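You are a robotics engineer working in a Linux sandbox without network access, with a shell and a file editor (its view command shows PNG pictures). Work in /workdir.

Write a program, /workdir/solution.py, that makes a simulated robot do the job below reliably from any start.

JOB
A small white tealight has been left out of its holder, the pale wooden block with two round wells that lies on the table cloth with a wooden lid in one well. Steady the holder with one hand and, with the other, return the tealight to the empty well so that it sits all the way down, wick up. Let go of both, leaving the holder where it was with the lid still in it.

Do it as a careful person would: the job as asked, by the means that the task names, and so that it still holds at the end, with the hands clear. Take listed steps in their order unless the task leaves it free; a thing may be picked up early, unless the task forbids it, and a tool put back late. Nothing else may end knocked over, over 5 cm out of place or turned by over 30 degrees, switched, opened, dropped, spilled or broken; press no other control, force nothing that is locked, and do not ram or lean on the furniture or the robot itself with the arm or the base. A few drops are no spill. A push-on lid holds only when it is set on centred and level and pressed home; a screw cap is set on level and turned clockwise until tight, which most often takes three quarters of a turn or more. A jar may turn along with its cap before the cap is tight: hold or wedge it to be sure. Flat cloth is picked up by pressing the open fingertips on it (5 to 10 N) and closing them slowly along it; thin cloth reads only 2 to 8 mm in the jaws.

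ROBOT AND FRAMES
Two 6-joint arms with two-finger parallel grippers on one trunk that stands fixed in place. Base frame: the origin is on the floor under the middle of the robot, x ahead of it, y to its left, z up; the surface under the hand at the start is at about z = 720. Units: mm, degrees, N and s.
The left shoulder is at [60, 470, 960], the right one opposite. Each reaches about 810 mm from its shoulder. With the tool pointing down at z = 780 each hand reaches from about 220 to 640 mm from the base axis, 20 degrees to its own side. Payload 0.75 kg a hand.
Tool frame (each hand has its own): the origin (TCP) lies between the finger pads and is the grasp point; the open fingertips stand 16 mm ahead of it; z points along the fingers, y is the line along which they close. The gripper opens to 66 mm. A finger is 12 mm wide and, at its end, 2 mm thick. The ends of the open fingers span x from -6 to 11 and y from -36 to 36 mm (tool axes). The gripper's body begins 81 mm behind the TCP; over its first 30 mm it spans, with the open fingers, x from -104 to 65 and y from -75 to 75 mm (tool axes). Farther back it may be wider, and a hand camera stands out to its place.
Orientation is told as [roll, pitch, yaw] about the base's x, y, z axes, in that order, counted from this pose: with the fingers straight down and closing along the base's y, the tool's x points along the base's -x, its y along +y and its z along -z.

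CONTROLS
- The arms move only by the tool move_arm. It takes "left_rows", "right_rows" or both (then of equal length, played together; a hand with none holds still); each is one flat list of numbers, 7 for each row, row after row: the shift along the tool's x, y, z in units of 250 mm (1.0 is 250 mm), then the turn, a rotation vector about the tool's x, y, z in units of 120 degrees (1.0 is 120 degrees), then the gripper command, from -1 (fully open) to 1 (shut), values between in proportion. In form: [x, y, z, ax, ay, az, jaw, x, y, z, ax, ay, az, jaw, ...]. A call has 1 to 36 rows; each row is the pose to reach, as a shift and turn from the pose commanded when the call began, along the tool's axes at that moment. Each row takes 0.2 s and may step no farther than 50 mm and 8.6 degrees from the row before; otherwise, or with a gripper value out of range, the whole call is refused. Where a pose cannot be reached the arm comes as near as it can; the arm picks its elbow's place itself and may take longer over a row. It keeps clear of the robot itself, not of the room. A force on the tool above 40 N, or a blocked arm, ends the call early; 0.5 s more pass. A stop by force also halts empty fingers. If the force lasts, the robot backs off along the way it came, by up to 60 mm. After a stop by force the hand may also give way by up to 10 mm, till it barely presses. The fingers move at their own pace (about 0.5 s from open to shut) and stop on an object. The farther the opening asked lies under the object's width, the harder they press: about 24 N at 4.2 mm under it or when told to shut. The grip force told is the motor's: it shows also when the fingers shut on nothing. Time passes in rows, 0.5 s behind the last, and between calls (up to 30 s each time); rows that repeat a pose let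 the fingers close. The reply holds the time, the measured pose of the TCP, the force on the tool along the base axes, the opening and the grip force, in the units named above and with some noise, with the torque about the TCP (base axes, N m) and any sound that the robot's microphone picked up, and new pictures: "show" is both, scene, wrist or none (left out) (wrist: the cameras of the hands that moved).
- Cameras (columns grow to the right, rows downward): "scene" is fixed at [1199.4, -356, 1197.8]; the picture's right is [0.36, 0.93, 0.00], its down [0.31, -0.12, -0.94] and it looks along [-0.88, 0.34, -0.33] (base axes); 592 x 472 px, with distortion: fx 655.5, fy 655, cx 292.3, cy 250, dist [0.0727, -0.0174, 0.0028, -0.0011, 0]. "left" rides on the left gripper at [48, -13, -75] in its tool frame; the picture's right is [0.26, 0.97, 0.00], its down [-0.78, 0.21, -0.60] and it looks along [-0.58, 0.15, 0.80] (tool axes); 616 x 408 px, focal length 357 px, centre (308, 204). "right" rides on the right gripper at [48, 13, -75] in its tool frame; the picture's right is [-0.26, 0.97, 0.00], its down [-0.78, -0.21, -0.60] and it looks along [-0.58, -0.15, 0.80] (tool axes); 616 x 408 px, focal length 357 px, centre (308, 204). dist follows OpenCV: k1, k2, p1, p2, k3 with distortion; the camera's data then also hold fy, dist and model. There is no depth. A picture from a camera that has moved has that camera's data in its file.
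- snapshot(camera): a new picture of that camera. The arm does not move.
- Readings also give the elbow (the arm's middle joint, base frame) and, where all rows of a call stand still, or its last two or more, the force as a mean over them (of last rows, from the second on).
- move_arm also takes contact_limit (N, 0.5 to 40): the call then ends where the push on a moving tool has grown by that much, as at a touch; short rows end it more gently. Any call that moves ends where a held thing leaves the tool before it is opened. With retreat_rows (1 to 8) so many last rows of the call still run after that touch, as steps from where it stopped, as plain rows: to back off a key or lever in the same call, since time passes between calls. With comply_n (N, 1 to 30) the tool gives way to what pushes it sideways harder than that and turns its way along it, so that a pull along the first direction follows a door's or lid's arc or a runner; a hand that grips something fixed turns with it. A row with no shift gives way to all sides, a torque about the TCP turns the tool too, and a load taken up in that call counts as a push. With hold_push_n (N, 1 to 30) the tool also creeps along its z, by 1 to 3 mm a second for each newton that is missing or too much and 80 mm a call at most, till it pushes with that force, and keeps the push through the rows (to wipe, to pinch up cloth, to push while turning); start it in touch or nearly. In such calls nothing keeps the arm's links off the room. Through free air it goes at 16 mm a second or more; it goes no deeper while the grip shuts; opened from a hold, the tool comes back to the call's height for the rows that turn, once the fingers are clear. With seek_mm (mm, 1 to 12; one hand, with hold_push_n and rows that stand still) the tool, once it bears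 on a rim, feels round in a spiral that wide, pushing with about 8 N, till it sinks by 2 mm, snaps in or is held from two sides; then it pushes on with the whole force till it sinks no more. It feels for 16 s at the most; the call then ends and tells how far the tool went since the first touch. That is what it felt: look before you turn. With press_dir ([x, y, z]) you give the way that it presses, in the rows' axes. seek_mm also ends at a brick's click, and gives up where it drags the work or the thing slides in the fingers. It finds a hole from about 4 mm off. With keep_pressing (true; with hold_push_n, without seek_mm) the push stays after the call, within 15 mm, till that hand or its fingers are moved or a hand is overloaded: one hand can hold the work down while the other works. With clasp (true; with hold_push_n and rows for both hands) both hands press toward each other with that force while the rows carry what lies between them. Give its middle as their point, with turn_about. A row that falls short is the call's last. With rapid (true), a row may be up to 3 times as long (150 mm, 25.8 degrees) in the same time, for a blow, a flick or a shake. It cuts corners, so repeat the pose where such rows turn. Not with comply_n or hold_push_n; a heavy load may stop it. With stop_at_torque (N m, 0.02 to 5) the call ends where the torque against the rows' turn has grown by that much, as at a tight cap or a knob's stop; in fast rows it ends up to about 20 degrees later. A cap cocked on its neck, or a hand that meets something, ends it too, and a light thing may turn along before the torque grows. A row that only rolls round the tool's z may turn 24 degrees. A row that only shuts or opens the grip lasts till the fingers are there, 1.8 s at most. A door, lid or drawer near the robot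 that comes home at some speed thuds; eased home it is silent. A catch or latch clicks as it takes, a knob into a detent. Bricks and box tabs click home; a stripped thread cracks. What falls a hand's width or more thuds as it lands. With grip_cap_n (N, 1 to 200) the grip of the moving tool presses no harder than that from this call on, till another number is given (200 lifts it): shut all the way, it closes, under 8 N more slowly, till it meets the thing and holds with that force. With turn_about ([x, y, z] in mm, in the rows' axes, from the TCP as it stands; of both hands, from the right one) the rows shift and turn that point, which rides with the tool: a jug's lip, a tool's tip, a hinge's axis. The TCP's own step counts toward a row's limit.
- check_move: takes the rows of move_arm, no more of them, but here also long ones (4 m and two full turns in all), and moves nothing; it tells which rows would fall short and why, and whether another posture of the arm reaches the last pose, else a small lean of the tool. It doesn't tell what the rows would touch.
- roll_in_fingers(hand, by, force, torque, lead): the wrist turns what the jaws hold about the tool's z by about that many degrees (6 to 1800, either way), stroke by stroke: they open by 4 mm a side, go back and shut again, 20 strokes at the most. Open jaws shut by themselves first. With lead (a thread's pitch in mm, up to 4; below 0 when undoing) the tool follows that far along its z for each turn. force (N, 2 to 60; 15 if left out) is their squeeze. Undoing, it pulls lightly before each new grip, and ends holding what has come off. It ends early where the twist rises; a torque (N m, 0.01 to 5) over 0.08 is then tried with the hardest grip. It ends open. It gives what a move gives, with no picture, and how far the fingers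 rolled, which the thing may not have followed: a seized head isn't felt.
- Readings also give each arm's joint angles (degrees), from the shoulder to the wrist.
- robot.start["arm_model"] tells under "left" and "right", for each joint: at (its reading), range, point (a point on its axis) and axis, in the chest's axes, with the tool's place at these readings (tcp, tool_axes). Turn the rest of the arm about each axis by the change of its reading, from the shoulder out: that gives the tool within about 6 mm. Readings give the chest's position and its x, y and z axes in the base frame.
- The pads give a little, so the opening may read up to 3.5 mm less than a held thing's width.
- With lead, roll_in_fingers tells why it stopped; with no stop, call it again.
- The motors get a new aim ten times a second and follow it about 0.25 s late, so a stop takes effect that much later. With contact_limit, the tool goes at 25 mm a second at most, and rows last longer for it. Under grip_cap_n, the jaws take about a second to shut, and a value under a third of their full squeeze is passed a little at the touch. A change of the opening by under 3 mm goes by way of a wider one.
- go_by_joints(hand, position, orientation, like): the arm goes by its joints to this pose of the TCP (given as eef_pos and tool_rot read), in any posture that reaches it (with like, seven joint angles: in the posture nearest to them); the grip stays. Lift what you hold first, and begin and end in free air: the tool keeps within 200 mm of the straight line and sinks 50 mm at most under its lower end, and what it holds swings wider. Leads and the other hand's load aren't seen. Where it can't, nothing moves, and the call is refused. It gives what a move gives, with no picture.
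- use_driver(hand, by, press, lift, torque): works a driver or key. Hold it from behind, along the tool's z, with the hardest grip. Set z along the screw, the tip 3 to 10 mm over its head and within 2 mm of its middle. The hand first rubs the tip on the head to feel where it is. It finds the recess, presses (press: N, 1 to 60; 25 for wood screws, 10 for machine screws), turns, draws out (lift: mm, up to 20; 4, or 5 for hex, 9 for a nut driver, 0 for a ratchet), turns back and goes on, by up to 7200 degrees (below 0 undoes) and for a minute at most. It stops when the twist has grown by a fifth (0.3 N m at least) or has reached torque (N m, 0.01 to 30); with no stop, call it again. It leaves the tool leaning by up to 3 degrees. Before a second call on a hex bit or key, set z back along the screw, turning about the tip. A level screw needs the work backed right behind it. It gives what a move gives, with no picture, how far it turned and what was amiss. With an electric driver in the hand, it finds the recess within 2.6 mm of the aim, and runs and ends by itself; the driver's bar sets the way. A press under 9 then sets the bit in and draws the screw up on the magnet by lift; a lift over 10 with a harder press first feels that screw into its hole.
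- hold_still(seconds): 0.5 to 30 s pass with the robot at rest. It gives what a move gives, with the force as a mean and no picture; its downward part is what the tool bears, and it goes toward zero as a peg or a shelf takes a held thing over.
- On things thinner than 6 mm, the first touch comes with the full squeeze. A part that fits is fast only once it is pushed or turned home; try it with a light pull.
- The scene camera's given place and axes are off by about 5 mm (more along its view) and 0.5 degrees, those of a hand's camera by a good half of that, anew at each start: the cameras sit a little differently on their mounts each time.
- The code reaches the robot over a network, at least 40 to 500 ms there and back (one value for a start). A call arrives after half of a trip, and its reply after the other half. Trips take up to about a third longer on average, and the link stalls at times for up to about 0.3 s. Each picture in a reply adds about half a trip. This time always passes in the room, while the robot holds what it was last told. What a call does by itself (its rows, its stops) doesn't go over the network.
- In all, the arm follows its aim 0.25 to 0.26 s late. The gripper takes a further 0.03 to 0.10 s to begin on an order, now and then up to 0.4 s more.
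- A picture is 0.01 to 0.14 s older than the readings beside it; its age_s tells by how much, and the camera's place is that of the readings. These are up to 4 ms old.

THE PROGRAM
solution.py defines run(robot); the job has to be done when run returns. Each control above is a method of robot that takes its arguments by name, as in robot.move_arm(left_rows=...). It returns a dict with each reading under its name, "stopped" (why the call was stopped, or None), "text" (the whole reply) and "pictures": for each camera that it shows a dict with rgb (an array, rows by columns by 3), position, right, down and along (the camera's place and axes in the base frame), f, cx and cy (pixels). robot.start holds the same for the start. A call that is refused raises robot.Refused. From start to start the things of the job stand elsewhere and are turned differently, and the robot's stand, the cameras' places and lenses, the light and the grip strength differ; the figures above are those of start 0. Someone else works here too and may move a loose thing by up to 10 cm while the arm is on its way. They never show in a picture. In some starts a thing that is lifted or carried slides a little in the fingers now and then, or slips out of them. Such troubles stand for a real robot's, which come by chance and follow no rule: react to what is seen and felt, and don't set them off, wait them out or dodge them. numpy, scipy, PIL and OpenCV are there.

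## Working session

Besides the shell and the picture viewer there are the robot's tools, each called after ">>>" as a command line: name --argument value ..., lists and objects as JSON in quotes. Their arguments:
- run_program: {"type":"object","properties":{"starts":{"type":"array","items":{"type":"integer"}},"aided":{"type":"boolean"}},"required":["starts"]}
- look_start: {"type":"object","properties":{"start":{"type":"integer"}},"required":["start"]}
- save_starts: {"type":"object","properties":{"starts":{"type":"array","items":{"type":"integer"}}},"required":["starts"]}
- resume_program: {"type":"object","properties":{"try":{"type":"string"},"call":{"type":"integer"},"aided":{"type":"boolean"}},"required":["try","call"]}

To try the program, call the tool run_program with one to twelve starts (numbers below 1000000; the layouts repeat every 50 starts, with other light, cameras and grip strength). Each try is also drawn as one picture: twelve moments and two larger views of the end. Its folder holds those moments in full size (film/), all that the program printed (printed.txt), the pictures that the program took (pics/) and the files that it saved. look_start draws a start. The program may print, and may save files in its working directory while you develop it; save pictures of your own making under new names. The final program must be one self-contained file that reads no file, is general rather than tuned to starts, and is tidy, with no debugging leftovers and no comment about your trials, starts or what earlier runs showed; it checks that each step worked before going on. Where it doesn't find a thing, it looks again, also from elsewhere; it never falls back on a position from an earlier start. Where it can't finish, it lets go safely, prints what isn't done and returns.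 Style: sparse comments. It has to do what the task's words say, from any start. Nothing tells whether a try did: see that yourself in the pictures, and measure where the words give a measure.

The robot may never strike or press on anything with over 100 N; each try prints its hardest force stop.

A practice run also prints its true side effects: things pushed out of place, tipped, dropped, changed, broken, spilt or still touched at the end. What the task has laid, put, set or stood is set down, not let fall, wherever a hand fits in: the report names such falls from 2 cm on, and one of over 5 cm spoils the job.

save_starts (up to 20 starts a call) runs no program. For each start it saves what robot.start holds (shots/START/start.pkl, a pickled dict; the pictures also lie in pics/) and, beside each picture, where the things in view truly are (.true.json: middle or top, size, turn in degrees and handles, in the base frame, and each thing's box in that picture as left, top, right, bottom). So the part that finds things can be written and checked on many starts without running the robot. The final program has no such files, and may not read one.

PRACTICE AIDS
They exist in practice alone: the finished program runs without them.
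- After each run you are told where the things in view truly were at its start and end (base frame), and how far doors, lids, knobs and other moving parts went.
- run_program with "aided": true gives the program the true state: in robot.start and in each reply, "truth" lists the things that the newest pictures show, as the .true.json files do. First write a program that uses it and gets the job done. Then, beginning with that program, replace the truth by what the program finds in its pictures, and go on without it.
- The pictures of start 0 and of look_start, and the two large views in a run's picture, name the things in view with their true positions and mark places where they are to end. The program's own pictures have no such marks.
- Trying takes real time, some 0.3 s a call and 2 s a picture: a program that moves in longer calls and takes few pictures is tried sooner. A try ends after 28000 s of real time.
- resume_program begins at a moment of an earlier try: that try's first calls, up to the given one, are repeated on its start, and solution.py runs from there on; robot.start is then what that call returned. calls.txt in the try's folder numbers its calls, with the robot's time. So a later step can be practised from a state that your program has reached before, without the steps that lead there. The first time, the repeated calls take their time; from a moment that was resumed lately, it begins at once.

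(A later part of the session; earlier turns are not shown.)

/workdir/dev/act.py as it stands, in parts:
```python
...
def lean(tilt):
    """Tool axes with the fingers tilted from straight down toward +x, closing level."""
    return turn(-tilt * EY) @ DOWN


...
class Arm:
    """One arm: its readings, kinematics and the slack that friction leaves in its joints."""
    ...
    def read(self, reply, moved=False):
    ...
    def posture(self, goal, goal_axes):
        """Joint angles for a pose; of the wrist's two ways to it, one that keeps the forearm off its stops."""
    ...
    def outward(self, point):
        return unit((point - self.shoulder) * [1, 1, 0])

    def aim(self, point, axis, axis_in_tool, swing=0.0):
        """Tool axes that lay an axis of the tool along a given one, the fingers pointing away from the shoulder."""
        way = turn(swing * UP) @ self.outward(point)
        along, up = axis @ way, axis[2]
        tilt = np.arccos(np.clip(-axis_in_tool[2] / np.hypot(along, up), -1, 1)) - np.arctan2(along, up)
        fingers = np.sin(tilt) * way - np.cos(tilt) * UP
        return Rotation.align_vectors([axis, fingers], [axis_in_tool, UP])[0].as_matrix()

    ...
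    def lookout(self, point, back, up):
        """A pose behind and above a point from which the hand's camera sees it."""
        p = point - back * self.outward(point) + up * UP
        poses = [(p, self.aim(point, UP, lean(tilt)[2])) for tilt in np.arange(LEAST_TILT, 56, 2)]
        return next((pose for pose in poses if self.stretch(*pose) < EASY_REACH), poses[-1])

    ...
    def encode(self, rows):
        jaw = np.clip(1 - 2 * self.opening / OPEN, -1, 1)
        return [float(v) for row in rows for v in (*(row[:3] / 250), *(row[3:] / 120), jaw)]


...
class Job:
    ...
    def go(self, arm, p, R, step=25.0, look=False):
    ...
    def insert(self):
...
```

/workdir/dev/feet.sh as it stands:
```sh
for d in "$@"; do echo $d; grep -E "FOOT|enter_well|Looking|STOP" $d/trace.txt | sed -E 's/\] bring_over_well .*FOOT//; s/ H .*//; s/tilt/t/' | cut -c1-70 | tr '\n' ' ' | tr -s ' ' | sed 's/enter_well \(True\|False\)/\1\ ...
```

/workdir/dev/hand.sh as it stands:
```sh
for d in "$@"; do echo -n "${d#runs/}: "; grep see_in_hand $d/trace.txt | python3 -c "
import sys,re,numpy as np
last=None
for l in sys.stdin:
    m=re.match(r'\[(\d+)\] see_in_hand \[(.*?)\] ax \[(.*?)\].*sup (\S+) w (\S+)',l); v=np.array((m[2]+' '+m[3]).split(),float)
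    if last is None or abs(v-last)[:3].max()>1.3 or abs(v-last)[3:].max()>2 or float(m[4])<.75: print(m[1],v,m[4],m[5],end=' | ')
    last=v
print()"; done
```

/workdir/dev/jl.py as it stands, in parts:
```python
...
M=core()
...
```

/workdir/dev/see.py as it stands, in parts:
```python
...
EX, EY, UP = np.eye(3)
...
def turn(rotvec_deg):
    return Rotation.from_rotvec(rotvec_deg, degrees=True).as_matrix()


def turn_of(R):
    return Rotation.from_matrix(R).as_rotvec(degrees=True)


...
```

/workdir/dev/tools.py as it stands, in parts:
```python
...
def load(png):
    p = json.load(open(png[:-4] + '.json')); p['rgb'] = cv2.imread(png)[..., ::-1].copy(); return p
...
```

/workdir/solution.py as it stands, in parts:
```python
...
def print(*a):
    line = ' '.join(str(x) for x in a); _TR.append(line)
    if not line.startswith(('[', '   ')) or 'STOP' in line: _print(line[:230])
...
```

```bash
cd /workdir; bash dev/feet.sh runs/015_*; bash dev/hand.sh runs/015_*
```

```text
runs/015_start111
[16 [-8.7 3.4 7.9] t 2.8 [17 [-7.7 3.3 17.8] t 0.2 [18 [-5.9 1.3 7.8] t 0.3 [19 [-1.9 1. 6.1] t 0.4 [20 [0.3 0.1 3.9] t 0.7 [21 [-1.3 -0.3 -4.7] t 6.2 [21] False
 [23 [-5. 5.7 15.9] t 3.5 [24 [-5. 4.5 9.7] t 0.6 [25 [-2.4 0.5 4.8] t 0.3 [26 [-0.9 -0. 1.7] t 0.4 [27 [-0.2 -0.8 -2.4] t 1.5 [28 [-0.7 -1. -4.5] t 1.5 [28] True
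 
runs/015_start112
[16 [-9.2 8.3 16.6] t 1.3 [17 [-4.4 2.2 10.2] t 0.4 [18 [-2.4 -0.3 5.7] t 0.3 [19 [-1.1 -0.7 2. ] t 0.4 [20 [-0.4 0. -2.9] t 0.6 [21 [-0.9 0.3 -6. ] t 0.3 [21] True
 
runs/015_start113
Looking again: the tealight is no longer where it was [50 [-6.6 3.3 12. ] t 0.6 [51 [-8.2 3.2 15.4] t 0.9 [52 [-6.1 3.2 9.4] t 0.1 [53 [-2.8 1.9 4.2] t 0.4 [54 [-2.4 -0.6 2.3] t 0.4 [55 [ 1.3 -1. 2. ] t 0.3 [56 [-0.3 -0.2 1.7] t 0.4 [57 [-1. 0.3 0.4] t 0.9 [57] False
 [59 [-3.3 2.7 19.9] t 0.5 [60 [-6.8 3.8 11.2] t 0.3 [61 [-5.6 0.8 3.1] t 0.4 [62 [ 0.3 -1.9 2.6] t 0.5 [63 [-0.2 -0.8 2. ] t 0.4 [64 [-1.2 1. 1.5] t 0.4 [65 [-1. 1. 2.4] t 0.4 [66 [ 0.6 -0.3 0.3] t 0.7 [67 [-0.2 0.7 -3.2] t 0.3 [68 [-2.2 0.1 -4.8] t 0.4 [68] True
 
runs/015_start15
[16 [-7.5 4.6 14. ] t 0.8 [17 [-4.4 1.6 9.7] t 0.8 [18 [-3.6 0.4 5. ] t 0.6 [19 [-1. -0.2 2.9] t 0.6 [20 [ 1.2 -0.2 0.9] t 0.9 [20] False
 [22 [-6. 5.3 19.2] t 0.9 [23 [-4.3 2. 9.1] t 0.2 [24 [-3.3 0.1 4.7] t 0.4 [25 [-1.5 0.2 1.5] t 0.5 [26 [0.8 0.1 0.5] t 0.3 [27 [ 0.8 -0.1 -0.3] t 1.7 [28 [-1.8 -0.2 -6.1] t 0.7 [28] True
 
runs/015_start17
[16 [-8. 6.3 11.9] t 0.8 [17 [-6.9 3.6 17.9] t 1.2 [18 [-6.1 2.9 7.9] t 1.2 [19 [-3.3 0.1 5. ] t 0.2 [20 [ 1. -0.3 1.3] t 0.2 [21 [ 0.4 -0.8 6.5] t 0.5 [22 [-0.1 0.8 -0.6] t 1.0 [23 [-2.4 -0.7 1.9] t 0.6 [24 [ 0.3 0.9 -0.8] t 0.4 [25 [-1.5 0.4 -5.1] t 0.5 [25] True
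 
runs/015_start18
[17 [-7.7 5.8 13.4] t 0.7 [18 [-4.4 2.4 9.3] t 0.8 [19 [-0.9 1.2 7. ] t 0.8 [20 [ 0.2 -1. 4.8] t 1.2 [21 [-2.1 -0.4 1. ] t 1.3 [22 [-1.1 0.9 1.8] t 0.1 [23 [-0.7 -0.2 2.2] t 0.2 [24 [-1. -0.2 -2.2] t 0.6 [25 [-0.9 0.4 -5.7] t 1.2 [25] True
 
runs/015_start19
Looking again: the tealight is no longer where it was Looking again: the left hand does not get where it is sent Looking again: the left hand does not get where it is sent Looking again: the left hand does not get where it is sent [71 [-9.8 3.5 13.2] t 0.7 [72 [-4.8 1.6 9.2] t 0.3 [73 [-2.7 1.2 4.9] t 0.5 [74 [-1.1 -0.5 0.6] t 0.6 [75 [ 0.3 0.4 -1.9] t 0.3 [76 [-2.6 -0.4 -5.2] t 1.1 [76] True
 
runs/015_start6
[16 [-7.4 4.7 16.8] t 0.9 [17 [-4. 2. 12.4] t 1.0 [18 [-3.1 0.2 4.3] t 0.6 [19 [0. 0.3 2.2] t 0.5 [20 [ 1.1 -0. 0.2] t 0.5 [20] False
 [22 [-8.9 4.4 16.9] t 0.3 [23 [-2.1 3.2 13.5] t 0.4 [24 [-3.1 0.1 4. ] t 0.1 [25 [-1.4 -0.1 2.2] t 0.4 [26 [-0.5 -0.8 -1.9] t 0.9 [27 [-1.3 -1.1 -5.1] t 0.6 [27] True
 
runs/015_start63
[17 [-6.6 3.1 17.6] t 0.9 [18 [-5. 2.1 8.5] t 0.6 [19 [-3.5 1.3 4.7] t 0.7 [20 [-1.3 0.8 1.5] t 0.9 [21 [-1.1 0.6 1.7] t 0.8 [22 [ 0.8 -0.4 0.5] t 1.1 [23 [-2.4 -0.3 -2.2] t 0.8 [24 [-2.1 -0.2 -5.3] t 0.5 [24] True
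 
runs/015_start67
[16 [-9. 7.5 9. ] t 1.3 [17 [-8.7 3.1 18.8] t 0.6 [18 [-5.7 1.1 6.8] t 0.3 [19 [-1.1 1. 5.9] t 0.4 [20 [0.1 0.7 2.2] t 0.5 [21 [ 1.4 0.8 -2.3] t 1.2 [22 [-1.4 -0.6 -3.3] t 0.4 [23 [-2.7 -0.8 -6.5] t 1.2 [23] True
 
runs/015_start68
Looking again: the tealight is no longer where it was [22 [-8.9 6.9 13.4] t 1.1 [23 [-5.2 2.4 10. ] t 0.8 [24 [-2.1 0.6 5.1] t 0.7 [25 [-1. 0.2 1.8] t 1.0 [26 [-0. -0.7 -1.7] t 1.5 [27 [-0.7 -0.5 -5.8] t 0.3 [27] True
 
runs/015_start69
Looking again: the tealight is no longer where it was [22 [-7.5 3.1 16. ] t 0.0 [23 [-3.3 2.3 10.9] t 0.2 [24 [-1.5 -0. 5.8] t 0.3 [25 [-2. -0.3 1.9] t 0.1 [26 [-1.5 0.8 1.1] t 0.6 [27 [ 0.1 -0.6 2.7] t 0.2 [28 [-3.5 -0.2 -2. ] t 0.4 [29 [-2. 0.2 -6.5] t 0.7 [29] True
 
015_start111: 14 [ -0.2   0.7  11.1 -30.7   0.5] 0.94 36.5 | 15 [  1.9   0.8  15.7 -31.5  -1.5] 0.83 36.5 | 16 [  4.2   0.6  18.7 -33.7  -0.7] 0.93 36.5 | 21 [  3.9   0.7  17.6 -28.6  -0.5] 0.76 36.5 | 23 [  3.4   0.7  18.5 -25.6  -0.7] 0.93 36.5 | 
015_start112: 14 [  1.    0.3  10.6 -28.8  -0.5] 0.96 36.7 | 15 [  1.1   0.4  10.6 -28.7  -0.5] 0.74 36.7 | 20 [  1.1  -0.1  10.7 -28.6  -0.3] 0.73 36.7 | 
015_start113: 27 [  3.8  -0.2  11.2 -34.7  -0.6] 0.93 36.6 | 42 [  1.7  -0.1  10.5 -28.9   0.3] 0.84 36.8 | 50 [  2.7  -0.   12.  -28.6  -0.1] 0.88 36.6 | 67 [  3.2  -0.4  11.6 -28.8   0.1] 0.67 36.6 | 68 [  3.7  -0.1  11.1 -29.2   0.4] 0.69 36.6 | 
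015_start15: 14 [  3.3   0.2  11.1 -29.1  -0.4] 0.89 36.7 | 28 [  4.    0.1  10.4 -28.   -0.3] 0.69 36.7 | 
015_start17: 14 [ -0.4   0.3  12.4 -37.3   0.1] 0.99 36.6 | 25 [ -0.2  -0.   12.2 -37.    0.3] 0.74 36.6 | 
015_start18: 15 [ -0.3   0.4  10.7 -28.7  -0.4] 0.94 36.6 | 24 [  0.1   0.1  10.4 -28.7  -0.3] 0.74 36.6 | 
015_start19: 49 [  0.4   1.   10.4 -29.7   0. ] 0.91 36.7 | 63 [  1.6  -0.4  10.2 -29.3  -0.5] 0.82 36.7 | 76 [  2.1  -1.1   8.9 -29.2  -0.3] 0.71 36.7 | 
015_start6: 14 [  1.4   0.    9.5 -28.9  -0.1] 0.96 36.5 | 27 [  1.7  -0.1   8.5 -29.2   0.1] 0.70 36.5 | 
015_start63: 15 [  2.   -0.   10.4 -34.3  -0.1] 0.93 36.4 | 23 [  2.2  -0.6   9.9 -34.2  -0.3] 0.68 36.4 | 24 [  2.6  -0.4   8.4 -34.5  -0.1] 0.70 36.4 | 
015_start67: 14 [  2.5  -0.3  11.2 -37.   -0.6] 0.94 36.8 | 21 [  0.9   0.   13.4 -36.3  -0.5] 0.61 36.8 | 22 [  2.3  -0.3  11.2 -36.8  -0.8] 0.58 36.8 | 23 [  2.9  -0.5  10.1 -37.   -0.3] 0.64 36.8 | 
015_start68: 20 [  2.1   0.6   9.8 -29.   -0.6] 0.96 36.8 | 
015_start69: 20 [  1.    1.   11.5 -29.2   0.9] 0.95 36.7 | 28 [  2.1   0.6   8.8 -29.4   1.1] 0.70 36.7 | 29 [  1.7   0.6  10.  -29.3   0.1] 0.69 36.7 | 
```

```bash
cd /workdir; cat > dev/x4.py <<'E'

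import pickle
def run(robot):
    job = Job(robot); arm = job.arms[0]; out = []
    job.go(arm, *arm.lookout(np.array([420., 60, 720]), 70, 110))
    p0, R0 = arm.p, arm.R
    for y in (-60, 20, 100, 180, 260):
        for tilt in (15, 31, 45):
            for swing in (-60, -30, 0, 30):
                for z in (745, 810):
                    rows, poses = [], []
                    for x in np.arange(380, 200, -5.):
                        p = np.array([x, y, z]); R = arm.aim(p, UP, lean(tilt)[2], swing)
                        rows.append(np.r_[R0.T @ (p - p0), turn_of(R0.T @ R)]); poses.append((p, R))
                    try:
                        r = robot.check_move(left_rows=arm.encode(rows))
                    except robot.Refused as e:
                        r = {'text': 'REFUSED ' + str(e)}
                    if not out: print(r.keys(), r['text'])
                    out.append((y, tilt, swing, z, poses, {k: v for k, v in r.items() if k != 'pictures'}))
    pickle.dump(out, open('out.pkl', 'wb'))
E
cat dev/see.py dev/act.py dev/x4.py > solution.py
```

```text
(no output)
```

>>> run_program --starts '[19]' --aided true

```text
start 19: the program ran to its end; ended at 48 s after 121 calls; force stops 0; side effects: none; picture: runs/016_start19/film.png
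truly, at the start (base frame, mm): wooden holder block middle [370.0, 0.0, 736.0], turned -90.0 degrees; tealight middle [339.0, 164.0, 728.0], turned 113.0 degrees; block top [370.0, 21.0, 735.0], turned -90.0 degrees; round wooden lid middle [370.0, -22.0, 740.0], turned -90.0 degrees; felt waxing block middle [550.0, 230.0, 735.0], turned -98.0 degrees; sanding block middle [620.0, -50.0, 735.0], turned -15.0 degrees; beeswax block middle [600.0, -180.0, 732.0], turned -78.0 degrees; foil wrapping sheet middle [360.0, -400.0, 721.0], its own corners [[288.0, -305.0, 721.0], [274.0, -484.0, 720.0], [434.0, -495.0, 720.0], [445.0, -317.0, 721.0]], 100% lying open
truly, at the end (base frame, mm): wooden holder block middle [370.0, 0.0, 736.0], turned -90.0 degrees; tealight middle [339.0, 164.0, 728.0], turned 113.0 degrees; block top [370.0, 21.0, 735.0], turned -90.0 degrees; round wooden lid middle [370.0, -22.0, 740.0], turned -90.0 degrees; felt waxing block middle [550.0, 230.0, 735.0], turned -98.0 degrees; sanding block middle [620.0, -50.0, 735.0], turned -15.0 degrees; beeswax block middle [600.0, -180.0, 732.0], turned -78.0 degrees; foil wrapping sheet middle [360.0, -400.0, 721.0], its own corners [[288.0, -305.0, 721.0], [274.0, -484.0, 720.0], [434.0, -495.0, 720.0], [445.0, -317.0, 721.0]], 100% lying open
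dict_keys(['stopped', 'text', 'left hand would fall short', 'truth', 'pictures']) left hand would fall short: row 8, 9, 10, 11, 12, 13, 14, 15, 16, 17, 18, 19, 20, 21, 22, 23, 24, 25, 26, 27, 28, 29, 30, 31, 32, 33, 34, 35, 36 (row 8: the arm would meet the other arm; short by 4.0 mm and 0.0 degrees; no clear posture reaches the last pose from here)
```

```bash
cd /workdir; python3 - <<'E'
import pickle,re,numpy as np
np.set_printoptions(precision=0,suppress=True)
out=pickle.load(open('runs/016_start19/out.pkl','rb'))
print(out[0][-1]['left hand would fall short'], '|', [o[-1] for o in out if 'short' not in o[-1]['text']][:1])
for y,tilt,swing,z,poses,r in out:
    m=re.search(r'\(row (\d+): ([^;]*)',r['text'])
    if m:
        p,R=poses[int(m[1])-1]; print(y,tilt,swing,z,'x',p[0],'W',p-200*R[:,2],m[2][14:40])
    else: print(y,tilt,swing,z,'ok; last W',poses[-1][0]-200*poses[-1][1][:,2])
E
```

```text
row 8, 9, 10, 11, 12, 13, 14, 15, 16, 17, 18, 19, 20, 21, 22, 23, 24, 25, 26, 27, 28, 29, 30, 31, 32, 33, 34, 35, 36 (row 8: the arm would meet the other arm; short by 4.0 mm and 0.0 degrees; no clear posture reaches the last pose from here) | []
-60 15 -60 745 x 345.0 W [372. -16. 938.] meet the other arm
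-60 15 -60 810 x 365.0 W [ 391.  -15. 1003.] meet the other arm
-60 15 -30 745 x 365.0 W [365.  -8. 938.] meet the other arm
-60 15 -30 810 x 375.0 W [ 374.   -8. 1003.] meet the other arm
-60 15 0 745 x 380.0 W [353. -16. 938.] meet the other arm
-60 15 0 810 x 380.0 W [ 353.  -16. 1003.] meet the other arm
-60 15 30 745 x 380.0 W [335. -35. 938.] meet the other arm
-60 15 30 810 x 380.0 W [ 335.  -35. 1003.] meet the other arm
-60 31 -60 745 x 230.0 W [299.  16. 916.] meet the other arm
-60 31 -60 810 x 275.0 W [338.  21. 981.] meet the other arm
-60 31 -30 745 x 240.0 W [260.  41. 916.] meet the robot's body
-60 31 -30 810 x 310.0 W [319.  43. 981.] meet the other arm
-60 31 0 745 x 265.0 W [228.  36. 916.] meet the robot's body
-60 31 0 810 x 380.0 W [327.  28. 981.] meet the other arm
-60 31 30 745 x 380.0 W [290. -10. 916.] meet the other arm
-60 31 30 810 x 380.0 W [290. -10. 981.] meet the other arm
-60 45 -60 745 x 205.0 W [304.  41. 886.] meet the robot's body
-60 45 -60 810 x 220.0 W [317.  43. 951.] meet the other arm
-60 45 -30 745 x 240.0 W [268.  79. 886.] meet the robot's body
-60 45 -30 810 x 220.0 W [252.  78. 951.] meet the robot's body
-60 45 0 745 x 270.0 W [218.  71. 886.] meet the robot's body
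-60 45 0 810 x 250.0 W [202.  73. 951.] meet the robot's body
-60 45 30 745 x 295.0 W [181.  23. 886.] meet the robot's body
-60 45 30 810 x 380.0 W [256.   8. 951.] meet the other arm
20 15 -60 745 x 230.0 W [263.  60. 938.] meet the robot's body
20 15 -60 810 x 215.0 W [ 249.   59. 1003.] meet the robot's body
20 15 -30 745 x 245.0 W [252.  71. 938.] meet the robot's body
20 15 -30 810 x 225.0 W [ 234.   71. 1003.] meet the robot's body
20 15 0 745 x 255.0 W [234.  67. 938.] meet the robot's body
20 15 0 810 x 230.0 W [ 212.   68. 1003.] meet the robot's body
20 15 30 745 x 250.0 W [209.  51. 938.] meet the robot's body
20 15 30 810 x 365.0 W [ 318.   43. 1003.] meet the other arm
20 31 -60 745 x 215.0 W [283.  98. 916.] meet the robot's body
20 31 -60 810 x 210.0 W [278.  97. 981.] meet the robot's body
20 31 -30 745 x 245.0 W [259. 122. 916.] meet the robot's body
20 31 -30 810 x 225.0 W [243. 121. 981.] meet the robot's body
20 31 0 745 x 265.0 W [222. 114. 916.] meet the robot's body
20 31 0 810 x 245.0 W [206. 115. 981.] meet the robot's body
20 31 30 745 x 265.0 W [181.  80. 916.] meet the robot's body
20 31 30 810 x 245.0 W [163.  83. 981.] meet the robot's body
20 45 -60 745 x 210.0 W [304. 126. 886.] meet the robot's body
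20 45 -60 810 x 205.0 W [300. 125. 951.] meet the robot's body
20 45 -30 745 x 240.0 W [260. 160. 886.] meet the robot's body
20 45 -30 810 x 225.0 W [249. 159. 951.] meet the robot's body
20 45 0 745 x 275.0 W [214. 148. 886.] meet the robot's body
20 45 0 810 x 250.0 W [195. 150. 951.] meet the robot's body
20 45 30 745 x 295.0 W [176.  96. 886.] meet the robot's body
20 45 30 810 x 270.0 W [154. 101. 951.] meet the robot's body
100 15 -60 745 x 230.0 W [260. 142. 938.] meet the robot's body
100 15 -60 810 x 220.0 W [ 251.  142. 1003.] meet the robot's body
100 15 -30 745 x 245.0 W [248. 152. 938.] meet the robot's body
100 15 -30 810 x 225.0 W [ 230.  151. 1003.] meet the robot's body
100 15 0 745 x 255.0 W [231. 146. 938.] meet the robot's body
100 15 0 810 x 230.0 W [ 208.  147. 1003.] meet the robot's body
100 15 30 745 x 250.0 W [206. 128. 938.] meet the robot's body
100 15 30 810 x 225.0 W [ 183.  130. 1003.] meet the robot's body
100 31 -60 745 x 220.0 W [281. 183. 916.] meet the robot's body
100 31 -60 810 x 215.0 W [277. 182. 981.] meet the robot's body
100 31 -30 745 x 245.0 W [251. 203. 916.] meet the robot's body
100 31 -30 810 x 225.0 W [236. 202. 981.] meet the robot's body
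100 31 0 745 x 270.0 W [219. 190. 916.] meet the robot's body
100 31 0 810 x 245.0 W [199. 192. 981.] meet the robot's body
100 31 30 745 x 265.0 W [177. 153. 916.] meet the robot's body
100 31 30 810 x 240.0 W [155. 158. 981.] meet the robot's body
100 45 -60 745 x 210.0 W [297. 212. 886.] meet the robot's body
100 45 -60 810 x 210.0 W [297. 212. 951.] meet the robot's body
100 45 -30 745 x 245.0 W [253. 241. 886.] meet the robot's body
100 45 -30 810 x 225.0 W [240. 241. 951.] meet the robot's body
100 45 0 745 x 275.0 W [204. 222. 886.] meet the robot's body
100 45 0 810 x 250.0 W [185. 226. 951.] meet the robot's body
100 45 30 745 x 300.0 W [174. 164. 886.] meet the robot's body
100 45 30 810 x 270.0 W [148. 172. 951.] meet the robot's body
180 15 -60 745 x 235.0 W [260. 225. 938.] meet the robot's body
180 15 -60 810 x 220.0 W [ 247.  224. 1003.] meet the robot's body
180 15 -30 745 x 250.0 W [247. 232. 938.] meet the robot's body
180 15 -30 810 x 225.0 W [ 225.  232. 1003.] meet the robot's body
180 15 0 745 x 255.0 W [226. 223. 938.] meet the robot's body
180 15 0 810 x 230.0 W [ 204.  225. 1003.] meet the robot's body
180 15 30 745 x 250.0 W [204. 203. 938.] meet the robot's body
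180 15 30 810 x 220.0 W [ 176.  207. 1003.] meet the robot's body
180 31 -60 745 x 225.0 W [277. 269. 916.] meet the robot's body
180 31 -60 810 x 215.0 W [269. 267. 981.] meet the robot's body
180 31 -30 745 x 250.0 W [244. 283. 916.] meet the robot's body
180 31 -30 810 x 230.0 W [229. 283. 981.] meet the robot's body
180 31 0 745 x 270.0 W [210. 263. 916.] meet the robot's body
180 31 0 810 x 245.0 W [190. 267. 981.] meet the robot's body
180 31 30 745 x 265.0 W [171. 223. 916.] meet the robot's body
180 31 30 810 x 240.0 W [149. 229. 981.] meet the robot's body
180 45 -60 745 x 215.0 W [290. 300. 886.] meet the robot's body
180 45 -60 810 x 210.0 W [286. 299. 951.] meet the robot's body
180 45 -30 745 x 380.0 W [337. 315. 886.] take that pose from this p
180 45 -30 810 x 235.0 W [232. 321. 951.] meet the robot's body
180 45 0 745 x 280.0 W [195. 293. 886.] meet the robot's body
180 45 0 810 x 255.0 W [176. 297. 951.] meet the robot's body
180 45 30 745 x 380.0 W [242. 210. 886.] take that pose from this p
180 45 30 810 x 275.0 W [145. 236. 951.] meet the robot's body
260 15 -60 745 x 240.0 W [257. 309. 938.] meet the robot's body
260 15 -60 810 x 225.0 W [ 244.  308. 1003.] meet the robot's body
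260 15 -30 745 x 255.0 W [243. 310. 938.] meet the robot's body
260 15 -30 810 x 230.0 W [ 222.  311. 1003.] meet the robot's body
260 15 0 745 x 255.0 W [220. 298. 938.] meet the robot's body
260 15 0 810 x 230.0 W [ 197.  300. 1003.] meet the robot's body
260 15 30 745 x 255.0 W [206. 275. 938.] meet the robot's body
260 15 30 810 x 215.0 W [ 168.  281. 1003.] meet the robot's body
260 31 -60 745 x 235.0 W [271. 357. 916.] meet the robot's body
260 31 -60 810 x 220.0 W [260. 355. 981.] meet the robot's body
260 31 -30 745 x 260.0 W [236. 360. 916.] meet the robot's body
260 31 -30 810 x 235.0 W [217. 362. 981.] meet the robot's body
260 31 0 745 x 380.0 W [294. 317. 916.] take that pose from this p
260 31 0 810 x 245.0 W [177. 337. 981.] meet the robot's body
260 31 30 745 x 270.0 W [171. 287. 916.] meet the robot's body
260 31 30 810 x 235.0 W [138. 296. 981.] meet the robot's body
260 45 -60 745 x 230.0 W [281. 392. 886.] meet the robot's body
260 45 -60 810 x 215.0 W [272. 390. 951.] meet the robot's body
260 45 -30 745 x 380.0 W [316. 386. 886.] take that pose from this p
260 45 -30 810 x 240.0 W [214. 399. 951.] meet the robot's body
260 45 0 745 x 380.0 W [262. 338. 886.] take that pose from this p
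260 45 0 810 x 380.0 W [262. 338. 951.] take that pose from this p
260 45 30 745 x 315.0 W [176. 283. 886.]  end (1 is at the shoulder
260 45 30 810 x 275.0 W [138. 295. 951.] meet the robot's body
```

```bash
cd /workdir; cat > dev/t7.py <<'E'
import sys; sys.path.insert(0,'dev')
from jl import *
np.set_printoptions(precision=1,suppress=True,linewidth=200)
run=sys.argv[1]; st,log=pickle.load(open(run+'/log.pkl','rb'))
A=M.Arm('left',st); p,R=A.p.copy(),A.R.copy()
for n,(fn,kw,r) in enumerate(log,1):
    if 'left_rows' in kw:
        rows=np.array(kw['left_rows']).reshape(-1,7)
        if n in map(int,sys.argv[2:]):
            print(n,'from',A.q,'cmd-meas',p-A.p,M.turn_of(R@A.R.T)); B=M.Arm('left',st); B.q=A.q.copy()
            for row in rows:
                pp,RR=p+R@row[:3]*250,R@M.turn(row[3:6]*120); B.q=B.posture(pp,RR); W=pp-200*RR[:,2]; o=B.outward(W)
                print('   ',pp,B.q,'side %.2f'%np.degrees(np.cross(o,RR[:,2])[2]))
            print('  ->',r['left_joint angles'],r['left_eef_pos'],[l for l in r['text'].split('\n') if 'reach' in l])
        m=[l for l in r['text'].split('\n') if 'out of reach' in l]
        p,R=p+R@rows[-1,:3]*250,R@M.turn(rows[-1,3:6]*120)
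        A.read(r)
        if m or r['stopped']: p,R=A.p.copy(),A.R.copy()
E
python3 dev/t7.py runs/015_start19 9 14 24
```

```text
9 from [ 55.3  31.7 105.2   0.8  12.   -0.7] cmd-meas [-1.7 -3.2 -3.4] [-0.5  0.2 -0.2]
    [354.9  43.  805.2] [ 55.2  30.3 105.7   2.4  11.2  -2. ] side -0.46
    [344.9  65.9 806.9] [ 54.7  26.9 111.6   2.7   9.1  -2.4] side -0.42
    [334.8  88.9 808.2] [ 54.   23.7 117.3   3.2   6.9  -3. ] side -0.39
    [324.7 111.9 809.5] [ 53.4  20.6 122.8   4.5   4.8  -4.3] side -0.37
    [314.7 134.9 810.9] [ 52.6  17.4 128.2   7.7   2.6  -7.5] side -0.37
    [304.6 157.9 812.3] [ 51.8  14.3 133.5  14.4   0.6 -14.1] side -0.39
    [294.6 180.9 813.8] [ 50.9  11.1 138.7  -5.5  -1.8   5.7] side -0.41
    [286.8 198.6 814.9] [ 49.9   8.7 142.7  -7.3  -3.5   7.4] side -0.45
    [283.  207.4 815.5] [ 49.4   7.4 144.6  -6.4  -4.3   6.5] side -0.47
    [281.  211.8 815.8] [ 49.2   6.8 145.6  -5.9  -4.7   6. ] side -0.48
    [280.1 214.  815.9] [ 49.    6.5 146.1  -5.7  -4.9   5.8] side -0.48
    [279.2 215.9 816.1] [ 48.9   6.2 146.5  -5.5  -5.1   5.6] side -0.49
    [279.1 216.2 816.1] [ 48.9   6.2 146.6  -5.5  -5.2   5.6] side -0.49
    [279.1 216.2 816.1] [ 48.9   6.2 146.6  -5.5  -5.2   5.6] side -0.49
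  -> [49.1, 7.3, 0.0, 146.2, -1.3, -5.3, 1.2] [279.6, 216.0, 811.3] []
14 from [ 55.5  31.6 105.8  -1.2  12.4   1.4] cmd-meas [-0.9 -2.1 -3.2] [-0.3  0.5 -0.3]
    [353.1  46.3 803.2] [ 55.1  30.1 106.2   2.2  11.6  -2.2] side -0.45
    [344.6  69.9 804.5] [ 54.3  26.9 112.1   3.5   9.2  -3.5] side -0.56
    [336.   93.5 805.4] [ 53.5  23.8 117.8   5.6   6.7  -5.6] side -0.66
    [327.4 117.1 806.3] [ 52.5  20.8 123.3   9.7   4.3  -9.8] side -0.74
    [318.8 140.8 807.3] [ 51.5  17.8 128.7  20.7   2.  -20.9] side -0.81
    [310.2 164.4 808.3] [ 50.7  14.8 133.9   3.3  -0.6  -3.2] side -0.87
    [301.6 188.  809.4] [ 49.   11.9 139.1 -14.2  -3.3  13.8] side -0.91
    [297.  200.6 810. ] [ 48.1  10.4 141.8 -12.1  -4.6  11.6] side -0.94
    [294.7 206.9 810.3] [ 47.7   9.6 143.2 -10.6  -5.2  10.1] side -0.95
    [293.6 210.  810.4] [ 47.5   9.2 143.8 -10.   -5.5   9.5] side -0.95
    [292.9 211.9 810.5] [ 47.4   9.  144.2  -9.7  -5.7   9.2] side -0.96
    [292.4 213.2 810.6] [ 47.3   8.8 144.5  -9.5  -5.9   9. ] side -0.96
    [292.4 213.2 810.6] [ 47.3   8.8 144.5  -9.5  -5.9   9. ] side -0.96
  -> [47.6, 9.8, 0.0, 144.4, -6.2, -5.8, 5.4] [291.2, 214.1, 805.5] []
24 from [ 55.2  31.  105.6   2.5  12.6  -2.6] cmd-meas [-0.4  2.2 -8.3] [0.6 0.1 0.4]
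    [350.9  45.3 805. ] [ 55.6  29.8 106.3  -0.2  11.7   0.1] side 0.04
    [333.7  63.5 805.6] [ 56.1  26.6 112.3  -1.4   9.1   1.4] side 0.24
    [316.4  81.8 805.8] [ 56.7  23.5 118.1  -3.4   6.6   3.5] side 0.40
    [299.1 100.2 806. ] [ 57.3  20.6 123.8  -7.2   4.    7.3] side 0.53
    [281.9 118.5 806.3] [ 58.   17.6 129.3 -18.    1.6  18.2] side 0.63
    [264.6 136.8 806.6] [ 58.6  14.7 134.8  10.2  -1.3 -10.1] side 0.70
    [250.3 152.  806.9] [ 59.5  12.3 139.1  12.3  -3.4 -11.9] side 0.74
    [243.1 159.5 807.1] [ 59.9  11.2 141.3   9.9  -4.4  -9.4] side 0.75
    [239.5 163.3 807.2] [ 60.1  10.6 142.4   8.7  -4.9  -8.3] side 0.75
    [237.7 165.2 807.2] [ 60.2  10.3 142.9   8.3  -5.2  -7.8] side 0.75
    [236.4 166.7 807.2] [ 60.2  10.  143.3   8.   -5.4  -7.5] side 0.76
    [236.  167.1 807.2] [ 60.3  10.  143.5   7.9  -5.5  -7.4] side 0.76
    [236.  167.1 807.2] [ 60.3  10.  143.5   7.9  -5.5  -7.4] side 0.76
  -> [58.2, 17.2, 0.0, 131.1, -13.8, 0.9, 14.2] [274.1, 125.2, 802.6] ["left hand out of reach, approached as far as the arm can: row 6 (row 6: the arm can't take that pose from this posture; short by 14.0 mm and 0.0 degrees)"]
```

```bash
cd /workdir; sed -n 8,110p runs/015_start113/trace.txt | cut -c1-150 | grep -v "^\[.*see_in_hand"
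```

```text
[5] go right [459.9 -80.1 741. ] miss [ 0.3  0.  -1.2] [-0.2 -0.1 -0. ] q5 44
[5] close_in [458.9 -44.5 744.4] ax [-0.9  2.5] 1.00/1.00
[6] set_jaws right 0 -> 44.5
[7] go left [414.2  31.9 818.5] miss [-0.2  0.9 -4.8] [ 0.4  0.2 -0.1] q5 22
[7] search_holder None
[8] go left [379.6  74.7 858.5] miss [ 1.3 -1.1  0.1] [0.  0.1 0.2] q5 21
[8] search_holder [466.3 -50.  734.2] ax [-1.8 -4.8] 0.98/0.96
      truth 9 [('woo', [470.0, -50.0, 737.0], 0), ('tea', [567.0, 49.0, 728.0], 0)]
[9] go left [448.6  -4.2 782.1] miss [-1.4  2.  -2.4] [ 0.3  0.3 -0.1] q5 25
[9] inspect_holder [469.7 -49.4 741.5] ax [-1.8 -5. ] 0.99/0.89
   seated False [-0.5  0.2 -5.1] 0.07 [23.6 35.6]
[9] plan_grip (np.float64(31.0), 0, 58)
[10] go left [508.4  94.5 810.4] miss [-1.9 -2.3 -0.7] [-0.4  0.1 -0.2] q5 24
[10] sight_cup [564.7  48.9 726. ] ax [-0.9 -5.4] 0.90/1.00
[10] plan_grip (np.float64(37.0), 0, 58)
      truth 11 [('woo', [470.0, -50.0, 737.0], 0), ('tea', [565.0, -25.0, 729.0], 0)]
[11] go left [537.6  71.5 779.5] miss [-0.2  1.5 -0.3] [-0.1  0.2  0.4] q5 22
Looking again: the tealight is no longer where it was
      truth 12 [('woo', [470.0, -50.0, 737.0], 0), ('tea', [565.0, -31.0, 728.0], 0)]
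[12] set_jaws left 58 -> 58.0
[13] go left [537.7  73.2 820. ] miss [-0.4 -0.2 -1.5] [-0.   0.3  0. ] q5 26
[14] go left [451.8  -3.7 789.5] miss [0.9 1.7 0.3] [ 0.4 -0.5 -0.2] q5 26
[14] inspect_holder [469.9 -47.8 741.6] ax [-1.8 -5. ] 0.97/0.79
   seated False [-0.1 -0.1 -5.3] 0.04 [17.2 36.7]
[14] plan_grip (np.float64(37.0), 15, 58)
[15] go left [511.   93.8 801. ] miss [-1.1 -2.2  0.9] [-0.5  0.2 -0.2] q5 23
[16] go left [468.8 129.  841. ] miss [1.2 0.3 0. ] [-0.1 -0.3  0.3] q5 21
[17] go left [502.5  20.4 791.7] miss [-1.3  2.3 -3. ] [0.5 0.4 0. ] q5 30
[17] sight_cup [563.3 -31.1 726.2] ax [-1.4 -5. ] 0.91/1.00
[17] plan_grip None
[17] plan_grip None
[17] plan_grip (np.float64(31.0), 0, 58)
      truth 18 [('woo', [470.0, -50.0, 736.0], 0), ('tea', [565.0, -31.0, 728.0], 0)]
[18] set_jaws right 66.0 -> 66.0
[19] go right [ 460.3 -104.   787.1] miss [-0.4 -0.1 -2.8] [0.3 0.  0.1] q5 47
[20] go right [ 462.2 -174.   857.3] miss [-0.3 -0.   1.5] [ 0.1  0.4 -0. ] q5 55
[21] go left [ 335.4  114.1 1029.5] miss [-1.5  0.5  1.6] [-0.  -0.2 -0.2] q5 92
[22] go right [510.6 -77.1 801.2] miss [ 2.2 -2.8 -1.3] [-0.9 -0.4  0.1] q5 25
[22] sight_cup [562.8 -24.1 735.1] ax [-1.8  1.1] 0.97/1.00
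[22] plan_grip (np.float64(37.0), 0, 58)
[23] go right [533.9 -49.7 786.2] miss [ 0.9 -0.1  0.7] [ 0.3  0.  -0.6] q5 18
[24] go right [548.  -36.  764.8] miss [-2.1 -0.9 -4.4] [-0.3  0.3  0.1] q5 19
[25] go right [554.3 -29.7 752.3] miss [0.2 0.9 1. ] [ 0.1  0.2 -0.2] q5 21
[26] go right [556.7 -27.9 745.3] miss [0.3 0.1 1.1] [-0.3 -0.1  0.2] q5 21
[26] close_in [560.8 -24.  736.1] ax [-2.1  1.6] 0.94/1.00
      truth 27 [('woo', [470.0, -50.0, 736.0], 0), ('tea', [565.0, -31.0, 729.0], 0)]
[27] set_jaws right 0 -> 36.6
      truth 28 [('woo', [470.0, -50.0, 736.0], 0), ('tea', [563.0, -31.0, 777.0], 0)]
[28] go right [557.8 -26.4 797. ] miss [-1.2 -0.6 -1.8] [-0.2  0.1  0.1] q5 25
[29] go right [556.6 -27.  795.2] miss [ 0.1 -0.1  0.3] [0. 0. 0.] q5 25
      truth 30 [('woo', [470.0, -50.0, 736.0], 0), ('tea', [386.0, 12.0, 768.0], 2)]
[30] go right [374.4  16.  783. ] miss [ 4.1 -1.   3.5] [ 0.3 -0.4 -0.5] q5 12
      truth 31 [('woo', [470.0, -50.0, 736.0], 0), ('tea', [383.0, 13.0, 729.0], 1)]
[31] go right [375.   14.3 742.2] miss [0.2 2.2 5. ] [ 0.4 -0.8  0.2] q5 7
      truth 32 [('woo', [470.0, -50.0, 736.0], 0), ('tea', [385.0, 16.0, 728.0], 0)]
[32] go right [375.1  13.9 733.2] miss [ 2.4  6.1 11.7] [ 1.1 -0.8  0.3] q5 6
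[33] set_jaws right 56 -> 55.6
[34] go right [376.4  17.3 807.1] miss [ -3.1  -4.2 -10.1] [-1.1  1.2  0.1] q5 15
[35] go right [376.4  17.3 807.1] miss [ 0.6 -1.5 -0.9] [-0.1 -0.2 -0.4] q5 17
[36] go right [ 362.3 -209.4 1009.3] miss [ 0.1 -1.1  0.6] [0.8 0.1 0.4] q5 83
[36] plan_grip (np.float64(31.0), 0, 58)
[37] go left [337.2  73.6 797.8] miss [ 3.6 -2.5  2.7] [-0.4 -0.5  0.2] q5 8
[37] sight_cup [383.8  19.8 726.9] ax [-1.8 -4.7] 0.92/1.00
[37] plan_grip (np.float64(31.0), 0, 58)
[38] go left [364.8  47.2 780.5] miss [-2.2  2.3 -2.2] [0.2 0.3 0. ] q5 16
[39] go left [376.   31.8 759.4] miss [ 0.7 -0.9  0.9] [ 0.3  0.1 -0.3] q5 17
[40] go left [382.2  24.7 747.1] miss [-0.4  0.6 -1.3] [-0.1 -0.2  0.1] q5 16
[41] go left [384.1  22.1 740.3] miss [ 0.1 -0.3  0.3] [-0.  -0.1  0.2] q5 16
[41] close_in [386.5  19.  730.5] ax [-1.6 -4.3] 0.88/0.92
      truth 42 [('woo', [470.0, -50.0, 736.0], 0), ('tea', [385.0, 16.0, 729.0], 0)]
[42] set_jaws left 0 -> 36.8
      truth 43 [('woo', [470.0, -50.0, 736.0], 0), ('tea', [385.0, 16.0, 776.0], 0)]
[43] go left [383.9  21.4 790.4] miss [ 0.2  0.2 -2.4] [0.1 0.  0.1] q5 22
      truth 44 [('woo', [470.0, -50.0, 736.0], 0), ('tea', [475.0, 57.0, 780.0], 1)]
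[44] go left [475.7  60.9 793.4] miss [-1.4 -0.5  0.3] [-0.1  0.4 -0.4] q5 28
      truth 45 [('woo', [470.0, -50.0, 736.0], 0), ('tea', [477.0, 57.0, 780.0], 1)]
[45] go right [ 461.8 -156.7  815.7] miss [0.7 1.9 1.4] [ 0.2 -0.  -0.3] q5 50
[45] search_holder [457.6 -48.  740.1] ax [-0.4  2.8] 1.00/0.86
[46] go right [ 460.3 -123.4  778.2] miss [-0.2 -1.  -0.7] [ 0.  -0.  -0.1] q5 47
[47] go right [459.8 -96.8 755.5] miss [ 1.2  0.6 -0.8] [-0.3  0.1  0. ] q5 45
[48] go right [460.1 -80.3 741.1] miss [-0.6 -0.1 -0.4] [-0.1  0.   0.3] q5 45
[48] close_in [459.  -44.5 744.2] ax [-0.9  2.4] 1.00/1.00
[49] set_jaws right 0 -> 44.5
      truth 50 [('woo', [470.0, -50.0, 736.0], 0), ('tea', [468.0, -22.0, 772.0], 1)]
[50] go left [466.6 -17.4 786.3] miss [ 1.7 -0.2 -0.8] [ 0.2 -0.1  0.2] q5 37
[50] bring_over_well ((-8, 4, 16), 15) FOOT [-6.6  3.3 12. ] tilt 0.6 H [471.4 -46.2 743.2] ax [-1.6 -5. ] 0.88/0.33
      truth 51 [('woo', [470.0, -50.0, 736.0], 0), ('tea', [467.0, -21.0, 775.0], 1)]
[51] go left [467.9 -16.4 789.6] miss [-0.3 -0.1 -1.2] [0.1 0.2 0.1] q5 38
[51] bring_over_well ((-8, 4, 16), 15) FOOT [-8.2  3.2 15.4] tilt 0.9 H [471.2 -45.7 742.1] ax [-1.4 -5.1] 0.96/0.33
      truth 52 [('woo', [470.0, -50.0, 736.0], 0), ('tea', [468.0, -23.0, 769.0], 1)]
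[52] go left [469.3 -19.  782.8] miss [-0.2  1.   0. ] [ 0.2  0.  -0.1] q5 38
[52] bring_over_well ((-5, 2.2, 10),) FOOT [-6.1  3.2  9.4] tilt 0.1 H [471.2 -46.2 743.1] ax [-1.4 -5.2] 0.90/0.33
      truth 53 [('woo', [470.0, -50.0, 737.0], 0), ('tea', [469.0, -26.0, 765.0], 1)]
[53] go left [469.5 -21.9 778.6] miss [ 0.5  1.  -0.1] [0.  0.  0.2] q5 38
[53] bring_over_well ((-2.6, 0.8, 5.5),) FOOT [-2.8  1.9  4.2] tilt 0.4 H [471.2 -46.  744.2] ax [-1.5 -4.9] 0.90/0.31
```

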